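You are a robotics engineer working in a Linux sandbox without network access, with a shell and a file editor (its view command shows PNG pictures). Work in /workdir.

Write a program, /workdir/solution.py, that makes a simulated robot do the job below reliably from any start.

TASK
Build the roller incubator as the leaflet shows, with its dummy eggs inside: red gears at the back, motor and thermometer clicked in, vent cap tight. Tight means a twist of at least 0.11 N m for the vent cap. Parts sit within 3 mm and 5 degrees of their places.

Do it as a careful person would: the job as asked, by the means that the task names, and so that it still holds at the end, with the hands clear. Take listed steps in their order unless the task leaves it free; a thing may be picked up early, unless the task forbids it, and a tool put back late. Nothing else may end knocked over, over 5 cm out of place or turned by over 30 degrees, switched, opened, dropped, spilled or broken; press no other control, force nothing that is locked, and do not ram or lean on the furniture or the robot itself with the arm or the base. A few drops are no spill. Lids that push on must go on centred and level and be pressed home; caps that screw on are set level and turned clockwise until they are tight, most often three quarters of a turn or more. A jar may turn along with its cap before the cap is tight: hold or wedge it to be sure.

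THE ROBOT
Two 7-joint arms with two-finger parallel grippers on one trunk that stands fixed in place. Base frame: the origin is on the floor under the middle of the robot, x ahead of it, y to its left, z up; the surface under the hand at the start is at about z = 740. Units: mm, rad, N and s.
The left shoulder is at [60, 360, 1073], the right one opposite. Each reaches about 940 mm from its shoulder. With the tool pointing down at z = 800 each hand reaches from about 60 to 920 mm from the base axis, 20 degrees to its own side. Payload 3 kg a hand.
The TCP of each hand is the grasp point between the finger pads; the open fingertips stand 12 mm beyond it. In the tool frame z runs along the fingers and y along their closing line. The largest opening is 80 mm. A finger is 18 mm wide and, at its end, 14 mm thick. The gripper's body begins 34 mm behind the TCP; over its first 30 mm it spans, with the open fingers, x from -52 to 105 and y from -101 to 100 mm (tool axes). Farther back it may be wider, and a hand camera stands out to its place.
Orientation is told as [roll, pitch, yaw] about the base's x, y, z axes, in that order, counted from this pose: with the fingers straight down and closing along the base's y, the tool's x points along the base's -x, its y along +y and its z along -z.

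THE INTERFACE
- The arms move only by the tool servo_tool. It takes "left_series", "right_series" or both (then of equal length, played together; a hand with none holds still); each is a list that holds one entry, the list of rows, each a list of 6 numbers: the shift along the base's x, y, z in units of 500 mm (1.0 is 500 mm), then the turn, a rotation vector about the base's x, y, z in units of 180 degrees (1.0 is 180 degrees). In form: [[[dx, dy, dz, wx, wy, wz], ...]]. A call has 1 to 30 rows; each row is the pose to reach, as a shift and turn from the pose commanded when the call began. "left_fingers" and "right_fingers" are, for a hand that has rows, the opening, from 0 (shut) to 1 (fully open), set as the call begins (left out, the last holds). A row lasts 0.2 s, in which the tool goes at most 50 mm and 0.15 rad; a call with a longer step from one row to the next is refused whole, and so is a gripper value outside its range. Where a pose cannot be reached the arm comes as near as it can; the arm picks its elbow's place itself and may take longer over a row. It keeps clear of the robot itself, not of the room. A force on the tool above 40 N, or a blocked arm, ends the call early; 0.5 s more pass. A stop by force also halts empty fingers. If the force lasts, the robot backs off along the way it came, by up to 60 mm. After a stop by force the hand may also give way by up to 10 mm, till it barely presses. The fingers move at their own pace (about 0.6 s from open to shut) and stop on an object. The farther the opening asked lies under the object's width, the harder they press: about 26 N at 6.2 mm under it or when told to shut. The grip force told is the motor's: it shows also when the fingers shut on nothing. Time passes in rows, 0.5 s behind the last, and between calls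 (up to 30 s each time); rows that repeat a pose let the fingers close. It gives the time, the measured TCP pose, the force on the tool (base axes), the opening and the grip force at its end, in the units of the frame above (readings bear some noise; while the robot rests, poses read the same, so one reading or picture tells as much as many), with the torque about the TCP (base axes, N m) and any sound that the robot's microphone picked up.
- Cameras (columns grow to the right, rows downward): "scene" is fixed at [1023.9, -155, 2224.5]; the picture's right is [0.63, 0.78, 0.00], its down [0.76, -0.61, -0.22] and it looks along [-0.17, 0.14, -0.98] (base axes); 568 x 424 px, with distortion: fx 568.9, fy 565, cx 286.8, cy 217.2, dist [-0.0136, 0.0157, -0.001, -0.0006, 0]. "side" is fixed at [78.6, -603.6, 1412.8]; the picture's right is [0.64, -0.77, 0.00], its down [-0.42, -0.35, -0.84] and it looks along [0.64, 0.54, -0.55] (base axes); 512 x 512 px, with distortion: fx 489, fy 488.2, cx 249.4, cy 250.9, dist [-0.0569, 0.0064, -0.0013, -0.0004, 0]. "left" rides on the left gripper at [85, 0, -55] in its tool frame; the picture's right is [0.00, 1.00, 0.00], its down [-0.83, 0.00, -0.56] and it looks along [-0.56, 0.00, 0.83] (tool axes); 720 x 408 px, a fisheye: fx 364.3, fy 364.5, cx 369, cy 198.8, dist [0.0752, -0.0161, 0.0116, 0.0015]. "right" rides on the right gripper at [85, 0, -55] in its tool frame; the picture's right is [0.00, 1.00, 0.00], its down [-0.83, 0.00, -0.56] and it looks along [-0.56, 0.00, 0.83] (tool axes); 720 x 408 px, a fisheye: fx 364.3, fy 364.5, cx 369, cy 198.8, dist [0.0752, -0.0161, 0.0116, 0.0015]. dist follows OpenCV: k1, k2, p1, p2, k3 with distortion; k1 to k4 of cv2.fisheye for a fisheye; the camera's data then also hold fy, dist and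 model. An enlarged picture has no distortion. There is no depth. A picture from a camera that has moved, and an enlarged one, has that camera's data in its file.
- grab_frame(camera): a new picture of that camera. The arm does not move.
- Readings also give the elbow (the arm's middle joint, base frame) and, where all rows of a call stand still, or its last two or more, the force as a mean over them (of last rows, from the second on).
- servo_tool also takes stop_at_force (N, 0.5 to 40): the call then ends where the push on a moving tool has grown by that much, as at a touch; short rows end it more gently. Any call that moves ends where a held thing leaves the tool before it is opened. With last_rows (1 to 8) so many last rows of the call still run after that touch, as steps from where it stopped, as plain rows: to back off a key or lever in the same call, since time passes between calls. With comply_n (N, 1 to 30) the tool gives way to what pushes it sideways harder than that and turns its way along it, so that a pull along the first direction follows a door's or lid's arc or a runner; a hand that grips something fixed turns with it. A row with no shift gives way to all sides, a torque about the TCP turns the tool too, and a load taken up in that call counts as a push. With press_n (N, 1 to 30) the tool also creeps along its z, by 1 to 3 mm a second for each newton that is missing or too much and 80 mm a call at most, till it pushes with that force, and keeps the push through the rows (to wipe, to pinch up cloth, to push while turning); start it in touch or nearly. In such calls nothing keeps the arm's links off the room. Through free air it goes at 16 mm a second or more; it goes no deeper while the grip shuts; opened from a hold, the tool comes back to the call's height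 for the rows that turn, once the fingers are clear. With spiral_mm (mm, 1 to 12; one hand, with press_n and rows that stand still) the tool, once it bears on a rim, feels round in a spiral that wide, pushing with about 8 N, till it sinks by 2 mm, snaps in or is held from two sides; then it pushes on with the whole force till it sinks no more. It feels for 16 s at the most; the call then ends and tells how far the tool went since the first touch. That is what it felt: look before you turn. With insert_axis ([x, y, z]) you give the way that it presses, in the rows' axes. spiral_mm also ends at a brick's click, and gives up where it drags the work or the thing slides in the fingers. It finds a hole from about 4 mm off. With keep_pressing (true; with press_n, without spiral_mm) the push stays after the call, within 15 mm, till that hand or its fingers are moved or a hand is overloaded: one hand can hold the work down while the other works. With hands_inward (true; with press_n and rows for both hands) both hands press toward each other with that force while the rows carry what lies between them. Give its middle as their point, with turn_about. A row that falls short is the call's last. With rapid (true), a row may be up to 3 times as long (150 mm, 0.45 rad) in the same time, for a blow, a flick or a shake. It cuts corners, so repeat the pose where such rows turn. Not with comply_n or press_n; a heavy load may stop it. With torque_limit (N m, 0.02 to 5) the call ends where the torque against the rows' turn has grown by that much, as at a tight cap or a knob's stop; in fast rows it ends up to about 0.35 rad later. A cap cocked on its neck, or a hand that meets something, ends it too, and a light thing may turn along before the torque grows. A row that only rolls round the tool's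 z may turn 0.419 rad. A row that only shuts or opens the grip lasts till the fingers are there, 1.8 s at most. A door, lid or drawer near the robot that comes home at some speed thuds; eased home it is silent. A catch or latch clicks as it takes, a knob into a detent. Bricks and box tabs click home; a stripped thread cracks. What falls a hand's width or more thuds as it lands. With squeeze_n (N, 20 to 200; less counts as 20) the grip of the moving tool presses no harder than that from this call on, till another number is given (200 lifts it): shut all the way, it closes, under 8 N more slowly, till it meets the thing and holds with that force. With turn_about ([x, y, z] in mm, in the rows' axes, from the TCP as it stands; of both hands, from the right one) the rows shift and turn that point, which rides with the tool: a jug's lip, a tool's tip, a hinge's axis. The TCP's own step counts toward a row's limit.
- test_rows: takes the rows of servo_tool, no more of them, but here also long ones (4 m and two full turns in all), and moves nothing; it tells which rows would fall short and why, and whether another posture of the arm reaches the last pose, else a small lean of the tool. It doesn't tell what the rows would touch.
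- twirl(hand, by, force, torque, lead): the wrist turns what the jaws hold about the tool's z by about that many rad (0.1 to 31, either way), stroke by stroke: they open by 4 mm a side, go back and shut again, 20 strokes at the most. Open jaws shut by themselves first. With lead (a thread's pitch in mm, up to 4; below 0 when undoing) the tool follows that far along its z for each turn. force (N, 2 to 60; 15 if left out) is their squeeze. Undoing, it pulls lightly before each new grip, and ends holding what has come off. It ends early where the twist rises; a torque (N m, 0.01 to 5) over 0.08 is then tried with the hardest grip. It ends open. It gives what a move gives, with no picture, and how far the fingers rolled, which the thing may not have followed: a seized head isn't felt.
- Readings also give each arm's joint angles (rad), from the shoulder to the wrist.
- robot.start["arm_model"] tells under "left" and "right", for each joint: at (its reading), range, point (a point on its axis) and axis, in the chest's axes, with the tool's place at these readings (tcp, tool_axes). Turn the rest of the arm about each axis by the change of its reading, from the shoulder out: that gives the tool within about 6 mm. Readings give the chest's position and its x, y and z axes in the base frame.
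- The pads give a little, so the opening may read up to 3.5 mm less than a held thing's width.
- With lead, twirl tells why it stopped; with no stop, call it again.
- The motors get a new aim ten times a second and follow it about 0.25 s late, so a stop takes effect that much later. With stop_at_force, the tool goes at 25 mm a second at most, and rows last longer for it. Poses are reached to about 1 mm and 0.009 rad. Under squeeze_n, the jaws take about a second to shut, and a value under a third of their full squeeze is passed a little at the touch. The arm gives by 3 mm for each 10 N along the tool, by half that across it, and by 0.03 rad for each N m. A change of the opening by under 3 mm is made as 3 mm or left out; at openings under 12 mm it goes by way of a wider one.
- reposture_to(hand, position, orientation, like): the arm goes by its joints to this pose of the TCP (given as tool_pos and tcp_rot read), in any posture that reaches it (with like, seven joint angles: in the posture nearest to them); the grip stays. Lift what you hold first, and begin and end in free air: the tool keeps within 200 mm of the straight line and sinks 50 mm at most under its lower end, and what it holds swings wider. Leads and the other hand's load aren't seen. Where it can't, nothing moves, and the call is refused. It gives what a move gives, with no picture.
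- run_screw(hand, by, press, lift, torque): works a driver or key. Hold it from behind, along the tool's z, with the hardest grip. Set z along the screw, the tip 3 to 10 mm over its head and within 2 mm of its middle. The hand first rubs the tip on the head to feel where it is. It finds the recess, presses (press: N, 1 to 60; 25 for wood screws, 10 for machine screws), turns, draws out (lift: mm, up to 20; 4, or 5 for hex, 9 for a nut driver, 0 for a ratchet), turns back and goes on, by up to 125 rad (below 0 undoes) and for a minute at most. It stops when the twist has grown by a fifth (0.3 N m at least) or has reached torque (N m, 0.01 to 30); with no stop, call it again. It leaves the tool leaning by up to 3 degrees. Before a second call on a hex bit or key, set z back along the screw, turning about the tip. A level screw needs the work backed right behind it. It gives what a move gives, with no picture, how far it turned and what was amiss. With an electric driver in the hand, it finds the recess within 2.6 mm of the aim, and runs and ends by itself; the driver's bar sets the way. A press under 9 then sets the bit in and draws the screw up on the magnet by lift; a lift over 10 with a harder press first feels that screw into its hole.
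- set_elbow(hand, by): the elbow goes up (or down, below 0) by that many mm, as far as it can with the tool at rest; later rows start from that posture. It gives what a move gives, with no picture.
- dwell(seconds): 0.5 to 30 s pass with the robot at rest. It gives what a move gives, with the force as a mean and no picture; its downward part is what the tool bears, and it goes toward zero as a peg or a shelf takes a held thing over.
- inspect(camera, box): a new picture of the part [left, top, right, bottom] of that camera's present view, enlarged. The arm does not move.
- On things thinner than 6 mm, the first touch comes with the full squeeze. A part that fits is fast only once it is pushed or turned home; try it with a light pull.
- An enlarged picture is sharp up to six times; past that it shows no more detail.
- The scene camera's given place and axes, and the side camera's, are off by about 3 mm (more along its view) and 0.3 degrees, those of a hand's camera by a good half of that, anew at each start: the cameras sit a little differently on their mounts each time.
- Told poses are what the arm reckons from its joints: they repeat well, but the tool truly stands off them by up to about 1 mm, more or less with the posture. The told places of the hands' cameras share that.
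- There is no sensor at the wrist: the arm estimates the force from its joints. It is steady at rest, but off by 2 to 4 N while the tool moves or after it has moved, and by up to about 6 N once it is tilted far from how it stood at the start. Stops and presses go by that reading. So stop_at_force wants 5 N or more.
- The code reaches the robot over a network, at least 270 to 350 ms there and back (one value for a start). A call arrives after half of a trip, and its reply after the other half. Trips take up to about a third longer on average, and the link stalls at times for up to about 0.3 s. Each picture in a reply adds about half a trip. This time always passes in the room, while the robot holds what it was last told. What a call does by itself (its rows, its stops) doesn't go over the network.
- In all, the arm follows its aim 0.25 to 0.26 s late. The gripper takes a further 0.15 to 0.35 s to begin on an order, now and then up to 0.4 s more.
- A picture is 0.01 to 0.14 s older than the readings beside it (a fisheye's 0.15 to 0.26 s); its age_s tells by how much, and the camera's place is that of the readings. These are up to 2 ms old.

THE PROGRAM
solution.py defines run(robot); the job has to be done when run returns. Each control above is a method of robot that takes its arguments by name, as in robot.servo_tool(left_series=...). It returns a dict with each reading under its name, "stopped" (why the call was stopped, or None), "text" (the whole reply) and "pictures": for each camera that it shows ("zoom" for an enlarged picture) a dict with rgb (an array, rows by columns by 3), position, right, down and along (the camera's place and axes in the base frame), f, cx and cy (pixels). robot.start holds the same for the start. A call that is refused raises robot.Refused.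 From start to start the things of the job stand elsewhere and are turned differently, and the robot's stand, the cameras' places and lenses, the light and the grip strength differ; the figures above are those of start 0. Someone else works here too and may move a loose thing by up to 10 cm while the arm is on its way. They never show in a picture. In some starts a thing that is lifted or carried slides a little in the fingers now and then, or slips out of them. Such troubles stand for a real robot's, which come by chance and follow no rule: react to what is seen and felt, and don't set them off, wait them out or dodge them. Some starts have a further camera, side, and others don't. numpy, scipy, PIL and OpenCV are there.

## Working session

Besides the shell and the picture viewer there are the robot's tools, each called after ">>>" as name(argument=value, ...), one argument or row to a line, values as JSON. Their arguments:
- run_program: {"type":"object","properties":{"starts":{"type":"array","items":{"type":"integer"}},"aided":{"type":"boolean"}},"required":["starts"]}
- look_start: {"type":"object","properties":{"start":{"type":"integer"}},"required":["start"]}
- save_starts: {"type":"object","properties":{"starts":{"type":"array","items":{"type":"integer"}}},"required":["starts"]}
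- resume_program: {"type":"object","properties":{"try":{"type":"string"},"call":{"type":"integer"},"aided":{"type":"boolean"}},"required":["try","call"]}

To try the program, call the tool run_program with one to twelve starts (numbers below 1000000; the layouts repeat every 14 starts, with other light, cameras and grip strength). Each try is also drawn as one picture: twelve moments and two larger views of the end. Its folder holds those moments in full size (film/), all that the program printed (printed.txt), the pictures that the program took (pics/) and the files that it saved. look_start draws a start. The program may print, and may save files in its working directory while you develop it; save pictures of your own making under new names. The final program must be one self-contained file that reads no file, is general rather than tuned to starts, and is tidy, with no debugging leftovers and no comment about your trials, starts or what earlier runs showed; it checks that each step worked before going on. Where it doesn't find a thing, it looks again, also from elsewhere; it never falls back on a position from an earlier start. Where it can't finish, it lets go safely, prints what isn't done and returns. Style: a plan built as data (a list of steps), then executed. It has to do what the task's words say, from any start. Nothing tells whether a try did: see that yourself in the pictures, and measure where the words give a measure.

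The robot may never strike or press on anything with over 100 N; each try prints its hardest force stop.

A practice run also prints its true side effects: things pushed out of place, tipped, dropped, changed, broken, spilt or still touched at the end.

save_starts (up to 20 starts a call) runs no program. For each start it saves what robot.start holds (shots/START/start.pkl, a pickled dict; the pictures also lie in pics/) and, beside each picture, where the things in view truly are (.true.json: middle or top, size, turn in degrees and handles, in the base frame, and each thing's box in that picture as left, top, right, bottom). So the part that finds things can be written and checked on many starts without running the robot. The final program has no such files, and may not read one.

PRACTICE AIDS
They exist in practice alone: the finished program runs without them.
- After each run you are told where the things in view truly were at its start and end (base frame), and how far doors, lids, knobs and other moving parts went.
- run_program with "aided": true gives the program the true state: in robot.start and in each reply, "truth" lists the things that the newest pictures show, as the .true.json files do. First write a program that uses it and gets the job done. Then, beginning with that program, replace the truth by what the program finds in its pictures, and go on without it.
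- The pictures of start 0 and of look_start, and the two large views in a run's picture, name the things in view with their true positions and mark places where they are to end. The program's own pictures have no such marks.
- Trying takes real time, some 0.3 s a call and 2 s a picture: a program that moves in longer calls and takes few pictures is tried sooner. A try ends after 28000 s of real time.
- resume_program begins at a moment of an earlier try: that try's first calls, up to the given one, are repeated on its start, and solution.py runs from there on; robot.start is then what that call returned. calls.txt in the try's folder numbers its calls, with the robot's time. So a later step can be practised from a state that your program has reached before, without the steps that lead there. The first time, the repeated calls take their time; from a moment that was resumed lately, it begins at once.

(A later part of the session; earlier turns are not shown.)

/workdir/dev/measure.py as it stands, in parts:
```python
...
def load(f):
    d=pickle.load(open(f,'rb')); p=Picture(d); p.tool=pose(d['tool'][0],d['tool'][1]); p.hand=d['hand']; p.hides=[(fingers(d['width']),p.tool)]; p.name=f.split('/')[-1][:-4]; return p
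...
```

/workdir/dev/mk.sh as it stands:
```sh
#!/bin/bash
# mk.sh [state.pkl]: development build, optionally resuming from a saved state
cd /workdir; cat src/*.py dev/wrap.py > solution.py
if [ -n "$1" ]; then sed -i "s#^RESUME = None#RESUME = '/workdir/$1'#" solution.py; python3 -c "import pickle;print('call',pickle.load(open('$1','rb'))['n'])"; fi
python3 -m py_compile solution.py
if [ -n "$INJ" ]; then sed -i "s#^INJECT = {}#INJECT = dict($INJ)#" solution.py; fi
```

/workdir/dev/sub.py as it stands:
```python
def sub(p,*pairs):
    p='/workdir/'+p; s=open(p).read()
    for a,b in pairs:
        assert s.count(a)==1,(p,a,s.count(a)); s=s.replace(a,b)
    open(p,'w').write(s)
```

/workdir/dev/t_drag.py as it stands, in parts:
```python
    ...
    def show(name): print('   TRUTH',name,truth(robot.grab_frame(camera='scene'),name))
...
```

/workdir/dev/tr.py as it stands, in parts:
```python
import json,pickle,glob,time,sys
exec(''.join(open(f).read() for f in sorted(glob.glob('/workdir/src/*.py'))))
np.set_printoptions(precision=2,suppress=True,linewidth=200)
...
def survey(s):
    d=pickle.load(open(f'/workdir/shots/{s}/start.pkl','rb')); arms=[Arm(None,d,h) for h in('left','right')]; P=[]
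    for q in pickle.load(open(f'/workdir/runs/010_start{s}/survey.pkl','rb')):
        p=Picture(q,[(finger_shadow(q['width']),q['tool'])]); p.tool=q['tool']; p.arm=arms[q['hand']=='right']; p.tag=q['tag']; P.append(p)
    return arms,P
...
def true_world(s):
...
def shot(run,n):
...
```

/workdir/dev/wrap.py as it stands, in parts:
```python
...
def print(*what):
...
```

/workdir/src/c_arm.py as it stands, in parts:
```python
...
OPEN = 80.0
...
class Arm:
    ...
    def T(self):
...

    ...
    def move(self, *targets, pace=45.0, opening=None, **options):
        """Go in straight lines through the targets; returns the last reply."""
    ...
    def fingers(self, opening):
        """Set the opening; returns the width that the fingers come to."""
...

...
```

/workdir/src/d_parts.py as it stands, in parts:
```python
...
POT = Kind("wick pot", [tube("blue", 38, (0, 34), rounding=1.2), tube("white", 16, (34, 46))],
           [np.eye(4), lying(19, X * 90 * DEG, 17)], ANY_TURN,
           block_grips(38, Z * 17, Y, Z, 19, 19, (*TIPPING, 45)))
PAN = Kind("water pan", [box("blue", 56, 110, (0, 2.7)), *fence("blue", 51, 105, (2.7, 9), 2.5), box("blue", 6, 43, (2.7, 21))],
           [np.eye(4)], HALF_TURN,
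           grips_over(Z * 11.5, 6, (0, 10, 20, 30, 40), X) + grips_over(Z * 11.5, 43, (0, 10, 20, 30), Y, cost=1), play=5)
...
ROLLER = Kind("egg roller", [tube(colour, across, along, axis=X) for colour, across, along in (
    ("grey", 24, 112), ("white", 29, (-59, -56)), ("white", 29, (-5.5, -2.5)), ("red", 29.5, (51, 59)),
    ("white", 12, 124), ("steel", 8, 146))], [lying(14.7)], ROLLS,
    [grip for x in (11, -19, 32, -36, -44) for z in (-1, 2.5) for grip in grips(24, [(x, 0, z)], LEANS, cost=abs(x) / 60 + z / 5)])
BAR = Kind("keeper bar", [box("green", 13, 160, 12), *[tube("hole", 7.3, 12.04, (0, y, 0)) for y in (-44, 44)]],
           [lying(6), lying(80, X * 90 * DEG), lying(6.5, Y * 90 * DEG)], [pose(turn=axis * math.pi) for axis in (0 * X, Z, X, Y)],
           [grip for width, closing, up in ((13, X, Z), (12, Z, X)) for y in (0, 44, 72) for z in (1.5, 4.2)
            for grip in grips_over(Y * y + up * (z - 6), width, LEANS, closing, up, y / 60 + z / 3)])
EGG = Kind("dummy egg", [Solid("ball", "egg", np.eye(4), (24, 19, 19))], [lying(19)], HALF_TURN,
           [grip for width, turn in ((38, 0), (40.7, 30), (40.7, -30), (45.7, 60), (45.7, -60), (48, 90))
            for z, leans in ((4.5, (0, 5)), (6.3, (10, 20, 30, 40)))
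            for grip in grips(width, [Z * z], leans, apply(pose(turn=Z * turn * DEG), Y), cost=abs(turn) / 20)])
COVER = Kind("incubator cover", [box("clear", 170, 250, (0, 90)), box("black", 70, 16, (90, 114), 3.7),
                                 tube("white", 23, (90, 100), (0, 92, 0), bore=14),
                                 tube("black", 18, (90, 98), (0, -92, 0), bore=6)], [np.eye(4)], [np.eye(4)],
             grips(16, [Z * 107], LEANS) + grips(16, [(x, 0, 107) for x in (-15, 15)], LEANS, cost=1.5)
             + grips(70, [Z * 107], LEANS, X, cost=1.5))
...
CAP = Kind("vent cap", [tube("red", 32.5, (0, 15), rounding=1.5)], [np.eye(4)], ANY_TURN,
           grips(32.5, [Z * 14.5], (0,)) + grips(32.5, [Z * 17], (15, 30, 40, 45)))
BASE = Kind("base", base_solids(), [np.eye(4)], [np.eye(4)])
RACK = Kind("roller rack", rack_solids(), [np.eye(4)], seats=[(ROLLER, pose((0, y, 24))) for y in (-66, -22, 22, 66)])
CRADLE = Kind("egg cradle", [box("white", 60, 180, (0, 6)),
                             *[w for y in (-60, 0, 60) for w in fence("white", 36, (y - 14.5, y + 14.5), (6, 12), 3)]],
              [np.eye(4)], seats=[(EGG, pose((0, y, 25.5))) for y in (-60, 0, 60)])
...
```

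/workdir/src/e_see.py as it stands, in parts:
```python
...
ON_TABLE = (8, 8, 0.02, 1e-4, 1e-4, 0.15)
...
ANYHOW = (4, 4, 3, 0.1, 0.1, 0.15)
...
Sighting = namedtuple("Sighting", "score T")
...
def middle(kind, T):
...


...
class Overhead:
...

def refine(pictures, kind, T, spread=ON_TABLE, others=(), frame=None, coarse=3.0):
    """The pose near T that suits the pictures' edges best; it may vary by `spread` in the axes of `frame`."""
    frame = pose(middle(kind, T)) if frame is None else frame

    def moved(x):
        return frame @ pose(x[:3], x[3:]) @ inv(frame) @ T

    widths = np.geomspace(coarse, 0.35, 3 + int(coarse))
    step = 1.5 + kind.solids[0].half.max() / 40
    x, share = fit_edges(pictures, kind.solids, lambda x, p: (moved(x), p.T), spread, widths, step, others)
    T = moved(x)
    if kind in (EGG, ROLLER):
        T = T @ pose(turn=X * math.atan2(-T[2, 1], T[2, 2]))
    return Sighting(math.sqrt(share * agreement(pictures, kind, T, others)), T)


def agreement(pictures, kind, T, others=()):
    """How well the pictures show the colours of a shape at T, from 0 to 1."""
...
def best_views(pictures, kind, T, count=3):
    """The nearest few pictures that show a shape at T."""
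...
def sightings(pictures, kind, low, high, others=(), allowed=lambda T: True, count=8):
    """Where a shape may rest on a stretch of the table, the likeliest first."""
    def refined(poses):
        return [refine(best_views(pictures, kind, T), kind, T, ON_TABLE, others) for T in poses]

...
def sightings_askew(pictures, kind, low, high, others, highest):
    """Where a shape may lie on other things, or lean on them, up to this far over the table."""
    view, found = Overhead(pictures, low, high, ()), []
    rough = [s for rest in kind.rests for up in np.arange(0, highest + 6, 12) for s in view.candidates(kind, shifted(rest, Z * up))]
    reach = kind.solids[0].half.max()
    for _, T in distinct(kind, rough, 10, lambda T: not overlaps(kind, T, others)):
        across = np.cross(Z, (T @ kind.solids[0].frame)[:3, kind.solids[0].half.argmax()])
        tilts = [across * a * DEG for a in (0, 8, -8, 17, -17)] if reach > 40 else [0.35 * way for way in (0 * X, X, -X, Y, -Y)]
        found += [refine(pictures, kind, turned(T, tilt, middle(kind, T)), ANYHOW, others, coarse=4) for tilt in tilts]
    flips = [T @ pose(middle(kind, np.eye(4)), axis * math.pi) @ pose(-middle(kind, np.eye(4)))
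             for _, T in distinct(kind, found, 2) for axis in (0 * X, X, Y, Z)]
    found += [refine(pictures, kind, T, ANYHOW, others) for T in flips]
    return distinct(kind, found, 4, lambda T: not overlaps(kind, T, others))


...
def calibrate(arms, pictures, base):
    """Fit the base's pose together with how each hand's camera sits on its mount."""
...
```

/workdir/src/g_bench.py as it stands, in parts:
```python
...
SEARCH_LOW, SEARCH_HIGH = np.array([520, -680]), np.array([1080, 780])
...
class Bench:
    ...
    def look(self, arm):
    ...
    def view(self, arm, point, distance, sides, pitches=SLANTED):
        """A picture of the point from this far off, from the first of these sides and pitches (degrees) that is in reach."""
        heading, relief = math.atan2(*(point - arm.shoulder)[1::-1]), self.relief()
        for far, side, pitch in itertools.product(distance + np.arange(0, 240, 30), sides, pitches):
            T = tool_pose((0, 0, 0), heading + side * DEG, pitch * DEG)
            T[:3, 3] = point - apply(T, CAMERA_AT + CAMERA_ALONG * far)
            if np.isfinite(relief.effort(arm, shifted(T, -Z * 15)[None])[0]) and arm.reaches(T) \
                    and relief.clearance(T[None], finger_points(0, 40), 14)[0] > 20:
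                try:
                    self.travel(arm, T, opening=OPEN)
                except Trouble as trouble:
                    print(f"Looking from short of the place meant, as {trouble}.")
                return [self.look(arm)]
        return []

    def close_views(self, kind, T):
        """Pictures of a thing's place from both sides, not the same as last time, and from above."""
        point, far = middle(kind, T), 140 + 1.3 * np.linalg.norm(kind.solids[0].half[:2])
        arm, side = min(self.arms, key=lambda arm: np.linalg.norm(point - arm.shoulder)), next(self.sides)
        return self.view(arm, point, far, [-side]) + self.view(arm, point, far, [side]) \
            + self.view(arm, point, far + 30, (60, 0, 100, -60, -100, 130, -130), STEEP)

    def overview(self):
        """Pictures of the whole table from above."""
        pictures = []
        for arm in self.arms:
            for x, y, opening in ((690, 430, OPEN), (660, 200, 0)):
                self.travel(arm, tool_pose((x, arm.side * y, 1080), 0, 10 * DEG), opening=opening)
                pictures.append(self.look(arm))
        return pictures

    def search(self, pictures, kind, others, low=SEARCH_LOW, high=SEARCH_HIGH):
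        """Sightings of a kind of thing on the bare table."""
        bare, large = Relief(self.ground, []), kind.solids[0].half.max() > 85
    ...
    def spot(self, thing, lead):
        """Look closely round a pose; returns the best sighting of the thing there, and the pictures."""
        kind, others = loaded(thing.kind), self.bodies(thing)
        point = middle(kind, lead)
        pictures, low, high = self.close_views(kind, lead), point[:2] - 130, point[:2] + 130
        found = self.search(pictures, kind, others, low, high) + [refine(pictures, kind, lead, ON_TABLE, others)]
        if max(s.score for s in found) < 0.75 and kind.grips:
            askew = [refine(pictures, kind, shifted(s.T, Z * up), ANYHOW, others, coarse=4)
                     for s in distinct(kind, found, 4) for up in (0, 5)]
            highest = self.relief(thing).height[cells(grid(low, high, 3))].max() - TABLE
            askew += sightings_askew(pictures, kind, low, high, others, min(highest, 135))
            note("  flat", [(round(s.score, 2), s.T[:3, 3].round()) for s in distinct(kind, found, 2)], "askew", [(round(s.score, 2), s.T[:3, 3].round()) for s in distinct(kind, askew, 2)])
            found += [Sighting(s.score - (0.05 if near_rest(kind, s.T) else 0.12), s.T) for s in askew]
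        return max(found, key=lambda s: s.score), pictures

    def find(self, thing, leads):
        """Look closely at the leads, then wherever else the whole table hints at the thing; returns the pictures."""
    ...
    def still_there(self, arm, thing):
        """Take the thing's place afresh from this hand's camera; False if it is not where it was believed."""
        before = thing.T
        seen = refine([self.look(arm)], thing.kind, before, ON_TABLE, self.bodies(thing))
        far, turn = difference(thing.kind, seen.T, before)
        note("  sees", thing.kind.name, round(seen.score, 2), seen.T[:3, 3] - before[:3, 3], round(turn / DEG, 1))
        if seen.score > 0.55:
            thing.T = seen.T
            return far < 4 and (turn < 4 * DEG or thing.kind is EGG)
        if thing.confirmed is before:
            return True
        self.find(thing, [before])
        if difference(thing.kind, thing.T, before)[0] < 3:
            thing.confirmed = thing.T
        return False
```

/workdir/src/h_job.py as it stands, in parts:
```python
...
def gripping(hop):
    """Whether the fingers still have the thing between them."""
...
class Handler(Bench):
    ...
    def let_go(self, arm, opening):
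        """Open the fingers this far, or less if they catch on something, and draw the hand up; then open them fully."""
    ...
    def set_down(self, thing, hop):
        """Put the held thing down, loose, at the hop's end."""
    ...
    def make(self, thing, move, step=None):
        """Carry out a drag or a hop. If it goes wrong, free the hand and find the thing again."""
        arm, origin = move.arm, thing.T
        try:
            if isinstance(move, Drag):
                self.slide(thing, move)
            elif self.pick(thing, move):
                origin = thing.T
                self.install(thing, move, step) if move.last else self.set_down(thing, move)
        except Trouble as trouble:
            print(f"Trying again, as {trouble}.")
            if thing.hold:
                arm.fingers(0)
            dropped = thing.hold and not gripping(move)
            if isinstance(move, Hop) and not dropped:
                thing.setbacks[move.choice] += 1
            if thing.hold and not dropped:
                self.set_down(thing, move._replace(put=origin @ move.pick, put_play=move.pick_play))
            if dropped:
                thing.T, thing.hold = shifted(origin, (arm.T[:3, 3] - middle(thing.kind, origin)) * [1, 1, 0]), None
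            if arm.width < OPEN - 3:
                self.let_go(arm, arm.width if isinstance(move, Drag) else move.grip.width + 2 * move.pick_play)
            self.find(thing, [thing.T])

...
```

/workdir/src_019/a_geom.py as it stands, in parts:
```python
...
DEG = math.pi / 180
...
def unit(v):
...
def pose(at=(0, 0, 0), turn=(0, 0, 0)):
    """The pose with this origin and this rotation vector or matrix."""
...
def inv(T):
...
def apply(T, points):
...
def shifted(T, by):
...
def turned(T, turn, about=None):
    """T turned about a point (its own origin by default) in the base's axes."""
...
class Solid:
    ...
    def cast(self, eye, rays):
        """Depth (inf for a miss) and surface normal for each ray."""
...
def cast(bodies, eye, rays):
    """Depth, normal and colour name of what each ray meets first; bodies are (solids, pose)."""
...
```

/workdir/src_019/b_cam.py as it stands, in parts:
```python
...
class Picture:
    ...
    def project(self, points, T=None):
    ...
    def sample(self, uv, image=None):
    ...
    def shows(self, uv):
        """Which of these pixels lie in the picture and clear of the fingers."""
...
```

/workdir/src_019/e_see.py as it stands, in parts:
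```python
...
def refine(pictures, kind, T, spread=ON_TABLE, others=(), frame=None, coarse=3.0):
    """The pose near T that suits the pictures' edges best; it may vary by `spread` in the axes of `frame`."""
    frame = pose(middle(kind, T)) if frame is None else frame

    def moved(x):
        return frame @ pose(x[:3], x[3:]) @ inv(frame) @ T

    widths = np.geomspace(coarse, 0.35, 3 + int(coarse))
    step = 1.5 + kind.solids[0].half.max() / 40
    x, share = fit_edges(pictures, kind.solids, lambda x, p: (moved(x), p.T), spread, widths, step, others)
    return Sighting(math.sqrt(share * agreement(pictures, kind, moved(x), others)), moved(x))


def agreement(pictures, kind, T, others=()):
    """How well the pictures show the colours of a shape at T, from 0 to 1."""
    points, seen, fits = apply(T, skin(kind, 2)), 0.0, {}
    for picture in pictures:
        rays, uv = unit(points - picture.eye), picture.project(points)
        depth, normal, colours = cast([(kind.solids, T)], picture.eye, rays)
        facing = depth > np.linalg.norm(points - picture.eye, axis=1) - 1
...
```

```bash
cd /workdir && export OMP_NUM_THREADS=1 OPENBLAS_NUM_THREADS=1 && ls -d runs/010_* | tr '\n' ' '; cat > dev/t_bars.py <<'EOF'
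exec(open('/workdir/dev/tr.py').read())
for s in map(int,sys.argv[1:]):
    t0=time.time(); arms,P=survey(s); W=true_world(s)
    base=calibrate(arms,P,W[0].T)
    known=[w.body for w in W if w.kind in (BASE,COVER,RACK,ROLLER,CRADLE,EGG,PAN,POT,CAP)]
    line=f'{s}:'
    for k in range(2):
        F=sightings(P,BAR,SEARCH_LOW,SEARCH_HIGH,known)
        line+=' | '+' '.join(f"{'SEU'[np.abs(f.T[2,:3]).argmax()]}{f.score:.2f}@{f.T[0,3]:.0f},{f.T[1,3]:.0f}" for f in F[:4])
        known.append((BAR.solids,F[0].T))
    print(line,f'{time.time()-t0:.0f}s',flush=True)
EOF
L=$(ls -d runs/010_* | sed 's/.*start//' | sort -n | tr '\n' ' '); A=$(echo $L | cut -d' ' -f1-6); B=$(echo $L | cut -d' ' -f7-); python3 dev/t_bars.py $A > /tmp/a.txt & python3 dev/t_bars.py $B > /tmp/b.txt; wait; cat /tmp/a.txt /tmp/b.txt
```

```text
runs/010_start0 runs/010_start1 runs/010_start11 runs/010_start2 runs/010_start4 runs/010_start5 runs/010_start8 runs/010_start9 0: | U0.87@621,-165 S0.86@621,-164 U0.85@619,40 S0.82@619,40 | U0.85@619,40 S0.82@619,40 E0.48@614,74 E0.38@626,1 10s
1: | U0.87@623,-64 S0.85@623,-64 E0.30@625,-65 E0.27@621,-157 | U0.81@856,307 S0.78@855,306 E0.25@864,308 E0.25@864,308 9s
2: | U0.86@624,-34 S0.84@625,-34 U0.83@620,148 S0.83@620,148 | U0.87@620,148 S0.85@620,148 E0.32@618,184 E0.30@620,202 9s
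4: | U0.84@653,80 S0.84@652,80 U0.81@603,53 S0.80@603,53 | U0.84@603,53 S0.83@603,53 E0.32@612,44 E0.26@612,71 9s
5: | S0.86@609,222 U0.84@608,222 U0.83@586,30 E0.55@609,233 | U0.83@586,30 S0.81@586,30 E0.28@592,33 E0.23@590,28 9s
8: | U0.85@596,195 S0.84@596,195 U0.82@637,82 S0.77@637,82 | U0.82@637,82 S0.78@637,82 E0.33@638,83 E0.32@640,80 9s
9: | U0.87@646,-229 S0.87@646,-228 U0.81@588,60 E0.47@645,-218 | U0.83@588,60 S0.80@589,60 E0.27@596,148 E0.23@588,109 9s
11: | U0.86@578,-212 S0.85@578,-212 U0.82@623,32 S0.80@623,32 | U0.85@623,32 S0.83@623,32 E0.33@627,19 E0.27@629,31 9s
```

```bash
cd /workdir && export OMP_NUM_THREADS=1 OPENBLAS_NUM_THREADS=1 && python3 - <<'EOF'
exec(open('/workdir/dev/tr.py').read())
tiles=[]
def crop(p,T,k=3):
    uv=p.project(apply(T,[(0,-80,0),(0,80,0)])); c=uv.mean(0); a=math.degrees(math.atan2(*(uv[1]-uv[0])[::-1]))
    M=cv2.getRotationMatrix2D(tuple(c),a,k); M[:,2]+=np.array([400,60])-c
    return cv2.warpAffine(p.rgb[:,:,::-1],M,(800,120),flags=cv2.INTER_CUBIC)
L=pickle.load(open('runs/022_start24/looks.pkl','rb')); print(list(L))
T=[T for n,T,v in L[358]['state']['things'] if 'bar' in n][1]
for n in list(L)[1:5]: tiles.append(crop(shot('022',n)[0],T))
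for s in (5,9):
    arms,P=survey(s); W=true_world(s)
    for w in W:
        if w.kind is BAR:
            for p in best_views(P,BAR,w.T,2): tiles.append(crop(p,w.T,4))
cv2.imwrite('/tmp/s.png',np.hstack([np.vstack(tiles[:6]),np.vstack(tiles[6:12])]))
EOF
```

```text
[349, 352, 354, 356, 358, 363, 367, 374, 379, 384, 388, 395]
```

View /tmp/s.png

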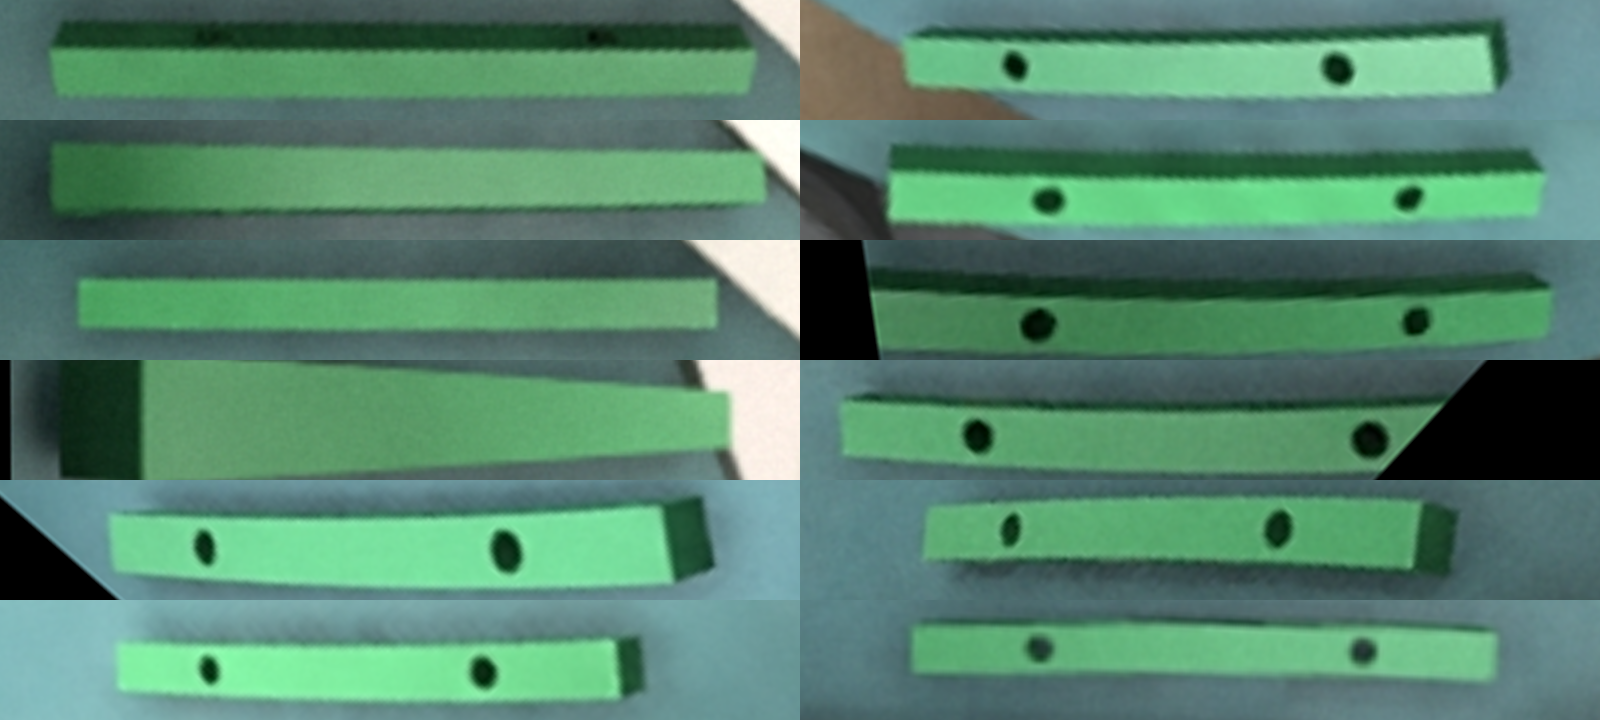

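```bash
cd /workdir && export OMP_NUM_THREADS=1 OPENBLAS_NUM_THREADS=1 && python3 - <<'EOF'
exec(open('/workdir/dev/sub.py').read())
sub('src/e_see.py',
('''    T = moved(x)
    if kind in (EGG, ROLLER):
        T = T @ pose(turn=X * math.atan2(-T[2, 1], T[2, 2]))
    return Sighting(math.sqrt(share * agreement(pictures, kind, T, others)), T)
''','''    return Sighting(math.sqrt(share * agreement(pictures, kind, moved(x), others)), rolled(pictures, kind, moved(x), others))


def rolled(pictures, kind, T, others):
    """Settle the roll that an outline leaves open: a round thing gets its z upward, a lying bar its holes where they show."""
    if kind in (EGG, ROLLER):
        return T @ pose(turn=X * math.atan2(-T[2, 1], T[2, 2]))
    if kind is BAR and abs(T[2, 1]) < 0.5:
        top, marks = max((Z, -Z, X, -X), key=lambda face: T[2, :3] @ face), []
        for picture, hole in itertools.product(pictures, (-44, 44)):
            points = apply(T, top * 6 + np.outer(hole + np.array([-9, 0, 9]), Y))
            uv, sight = picture.project(points), points - picture.eye
            if picture.shows(uv).all() and np.all(cast(others, picture.eye, unit(sight))[0] > np.linalg.norm(sight, axis=1) - 3):
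                tint = picture.sample(uv, picture.tint)
                marks.append(np.linalg.norm(tint[::2] - tint[1], axis=1).min())
        if marks and (max(marks) > 0.25) != bool(top[2]):
            return T @ pose(turn=Y * 90 * DEG)
    return T
'''))
EOF
python3 - <<'EOF'
exec(open('/workdir/dev/tr.py').read().replace("for f in sorted(glob.glob('/workdir/src/*.py'))))","for f in sorted(glob.glob('/workdir/src/*.py'))).replace('        if marks and','        print(np.round(marks,2),end=\" \")\\n        if marks and'))"))
L=pickle.load(open('runs/022_start24/looks.pkl','rb'))
T=[T for n,T,v in L[358]['state']['things'] if 'bar' in n][1]
for n in (352,354,356,358): p,W=shot('022',n); rolled([p],BAR,T,[w.body for w in W if w.kind is not BAR])
print('side')
for n in (388,395):
    p,W=shot('022',n)
    for w in W:
        if w.kind is BAR and w.T[2,3]>820 and w.T[2,3]<835: rolled([p],BAR,w.T,[v.body for v in W if v is not w])
print('seated')
for s in (0,1,2,4,5,8,9,11):
    arms,P=survey(s); W=true_world(s); calibrate(arms,P,W[0].T)
    for w in W:
        if w.kind is BAR: refine(best_views(P,BAR,w.T),BAR,w.T,ON_TABLE,[v.body for v in W if v is not w])
    print()
EOF
```

```text
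[0.02 0.02] [0.09 0.02] [0.02 0.02] [0.01 0.01] side
[0.23] [0.87] [1.01] seated
[1.37 1.58 1.2  1.14 1.63 1.42] [1.16 1.21 0.8  1.15 1.03 1.04] 
[1.54 1.61 1.79 1.71 1.33 1.41] [1.23 1.05 1.33 1.26 1.32 1.8 ] 
[1.62 1.56 1.52 1.69 1.07 1.11] [1.13 1.31 1.24 1.27 1.42 1.61] 
[1.79 1.17 1.04 1.18 1.65 1.36] [1.08 1.15 1.64 1.59 1.65 1.19] 
[1.46 1.42 1.57 1.59 1.16 0.92] [1.32 1.48 1.95 1.53 0.93 1.25] 
[1.53 1.64 1.09 1.28 1.43 1.16] [1.34 1.34 1.39 1.75 1.23 1.3 ] 
[1.59 1.38 1.75 1.89 1.77] [1.11 1.19 1.   1.12 1.21 1.37] 
[1.09 1.18 1.34 1.6  2.05 1.4 ] [0.99 1.   1.23 1.1  1.22 1.48] 
```

```bash
cd /workdir && export OMP_NUM_THREADS=1 OPENBLAS_NUM_THREADS=1 && python3 - <<'EOF'
exec(open('/workdir/dev/sub.py').read())
sub('src/e_see.py',
('''def refine(pictures, kind, T, spread=ON_TABLE, others=(), frame=None, coarse=3.0):
    """The pose near T that suits the pictures' edges best; it may vary by `spread` in the axes of `frame`."""
    frame = pose(middle(kind, T)) if frame is None else frame

    def moved(x):
        return frame @ pose(x[:3], x[3:]) @ inv(frame) @ T
''','''def refine(pictures, kind, T, spread, others, coarse=3.0):
    """The pose near T that suits the pictures' edges best; it may shift and turn by about `spread`."""
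    centre = middle(kind, T)

    def moved(x):
        return shifted(turned(T, x[3:], centre), x[:3])
'''),
('''agreement(pictures, kind, moved(x), others)), rolled(pictures, kind, moved(x), others))


def rolled(pictures, kind, T, others):
    """Settle the roll that an outline leaves open: a round thing gets its z upward, a lying bar its holes where they show."""
    if kind in (EGG, ROLLER):
        return T @ pose(turn=X * math.atan2(-T[2, 1], T[2, 2]))
''','''agreement(pictures, kind, moved(x), others)), moved(x))


def sight(pictures, kind, T, spread, others, coarse=3.0):
    """Refine a loose thing's pose and settle its roll: a round thing gets its z upward, a bar its holes where they show."""
    score, T = refine(pictures, kind, T, spread, others, coarse)
    if kind in (EGG, ROLLER):
        T = T @ pose(turn=X * math.atan2(-T[2, 1], T[2, 2]))
'''),
('''            uv, sight = picture.project(points), points - picture.eye
            if picture.shows(uv).all() and np.all(cast(others, picture.eye, unit(sight))[0] > np.linalg.norm(sight, axis=1) - 3):
''','''            uv, rays = picture.project(points), points - picture.eye
            if picture.shows(uv).all() and np.all(cast(others, picture.eye, unit(rays))[0] > np.linalg.norm(rays, axis=1) - 3):
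'''),
('''            return T @ pose(turn=Y * 90 * DEG)
    return T
''','''            T = T @ pose(turn=Y * 90 * DEG)
    return Sighting(score, T)
'''),
('return [refine(best_views(pictures, kind, T), kind, T, ON_TABLE, others) for T in poses]','return [sight(best_views(pictures, kind, T), kind, T, ON_TABLE, others) for T in poses]'),
('found += [refine(pictures, kind, turned(T, tilt','found += [sight(pictures, kind, turned(T, tilt'),
('found += [refine(pictures, kind, T, ANYHOW, others) for T in flips]','found += [sight(pictures, kind, T, ANYHOW, others) for T in flips]'))
sub('src/g_bench.py',
('+ [refine(pictures, kind, lead, ON_TABLE, others)]','+ [sight(pictures, kind, lead, ON_TABLE, others)]'),
('askew = [refine(pictures, kind, shifted','askew = [sight(pictures, kind, shifted'),
('seen = refine([self.look(arm)], thing.kind, before','seen = sight([self.look(arm)], thing.kind, before'))
sub('src/h_job.py',
('''        except Trouble as trouble:
            print(f"Trying again, as {trouble}.")
            if thing.hold:
                arm.fingers(0)
            dropped = thing.hold and not gripping(move)
            if isinstance(move, Hop) and not dropped:
                thing.setbacks[move.choice] += 1
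            if thing.hold and not dropped:
                self.set_down(thing, move._replace(put=origin @ move.pick, put_play=move.pick_play))
            if dropped:
                thing.T, thing.hold = shifted(origin, (arm.T[:3, 3] - middle(thing.kind, origin)) * [1, 1, 0]), None
            if arm.width < OPEN - 3:
                self.let_go(arm, arm.width if isinstance(move, Drag) else move.grip.width + 2 * move.pick_play)
            self.find(thing, [thing.T])
''','''        except Trouble as trouble:
            print(f"Trying again, as {trouble}.")
            self.free_hand(thing, move, origin)
            self.find(thing, [thing.T])

    def free_hand(self, thing, move, origin):
        """After a move has gone wrong: put the thing back if it is still held, or note where it fell; open the hand."""
        arm = move.arm
        if thing.hold:
            arm.fingers(0)
        if isinstance(move, Hop) and (not thing.hold or gripping(move)):
            thing.setbacks[move.choice] += 1
        if thing.hold and gripping(move):
            try:
                self.set_down(thing, move._replace(put=origin @ move.pick, put_play=move.pick_play))
            except Trouble:
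                if thing.hold and arm.fingers(0) and gripping(move):
                    raise
        if thing.hold:
            thing.T, thing.hold = shifted(origin, (arm.T[:3, 3] - middle(thing.kind, origin)) * [1, 1, 0]), None
        if arm.width < OPEN - 3:
            self.let_go(arm, arm.width if isinstance(move, Drag) else move.grip.width + 2 * move.pick_play)
'''),
('''        arm, origin = move.arm, thing.T
        try:
            if isinstance''','''        origin = thing.T
        try:
            if isinstance'''))
EOF
grep -n "refine(" src/*.py dev/*.py | cut -c1-150; L=$(ls -d runs/010_* | sed 's/.*start//' | sort -n | tr '\n' ' '); A=$(echo $L | cut -d' ' -f1-4); B=$(echo $L | cut -d' ' -f5-); python3 dev/t_bars.py $A > /tmp/a.txt & python3 dev/t_bars.py $B > /tmp/b.txt; wait; cat /tmp/a.txt /tmp/b.txt
```

```text
src/e_see.py:147:def refine(pictures, kind, T, spread, others, coarse=3.0):
src/e_see.py:162:    score, T = refine(pictures, kind, T, spread, others, coarse)
src/g_bench.py:146:                fits = [refine(best_views(pictures, part, T), part, T, SEATED, self.bodies(), coarse=1.5) for T in turns]
src/h_job.py:69:            seen = refine([picture], kind, site.T, (0.5, 0.5, 0.1, 1e-4, 1e-4, 0.001), self.bodies(site), coarse=2)
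src/h_job.py:154:            seen = refine(pictures, thing.kind, thing.T, spread, self.bodies(thing), coarse=1.5)
0: | U0.87@621,-165 U0.85@619,40 E0.48@614,74 E0.42@621,-168 | U0.85@619,40 E0.48@614,74 E0.38@626,1 E0.35@619,43 9s
1: | U0.87@623,-64 E0.30@625,-65 E0.27@621,-157 E0.27@626,-63 | U0.81@856,307 E0.25@864,308 E0.25@864,308 E0.17@803,343 9s
2: | U0.86@624,-34 U0.83@620,148 E0.32@623,-41 E0.30@620,202 | U0.87@620,148 E0.32@618,184 E0.30@620,202 E0.30@618,145 9s
4: | U0.84@653,80 U0.81@603,53 E0.57@651,73 E0.51@652,74 | U0.84@603,53 E0.32@612,44 E0.26@612,71 E0.24@608,57 9s
5: | U0.86@609,222 U0.83@586,30 E0.55@609,233 E0.49@609,236 | U0.83@586,30 E0.28@592,33 E0.23@590,28 E0.23@577,108 9s
8: | U0.85@596,195 U0.82@637,82 E0.30@596,196 E0.26@594,196 | U0.82@637,82 E0.33@638,83 E0.32@640,80 E0.23@622,-39 9s
9: | U0.87@646,-229 U0.81@588,60 E0.47@645,-218 E0.40@646,-233 | U0.83@588,60 E0.27@596,148 E0.23@588,109 E0.22@596,154 9s
11: | U0.86@578,-212 U0.82@623,32 E0.45@580,-209 E0.41@579,-207 | U0.85@623,32 E0.33@627,19 E0.27@629,31 E0.25@628,31 9s
```

```bash
cd /workdir && dev/mk.sh && grep -n "^INJECT\|^RESUME" solution.py
```

```text
1725:RESUME = None
1726:INJECT = {}
```

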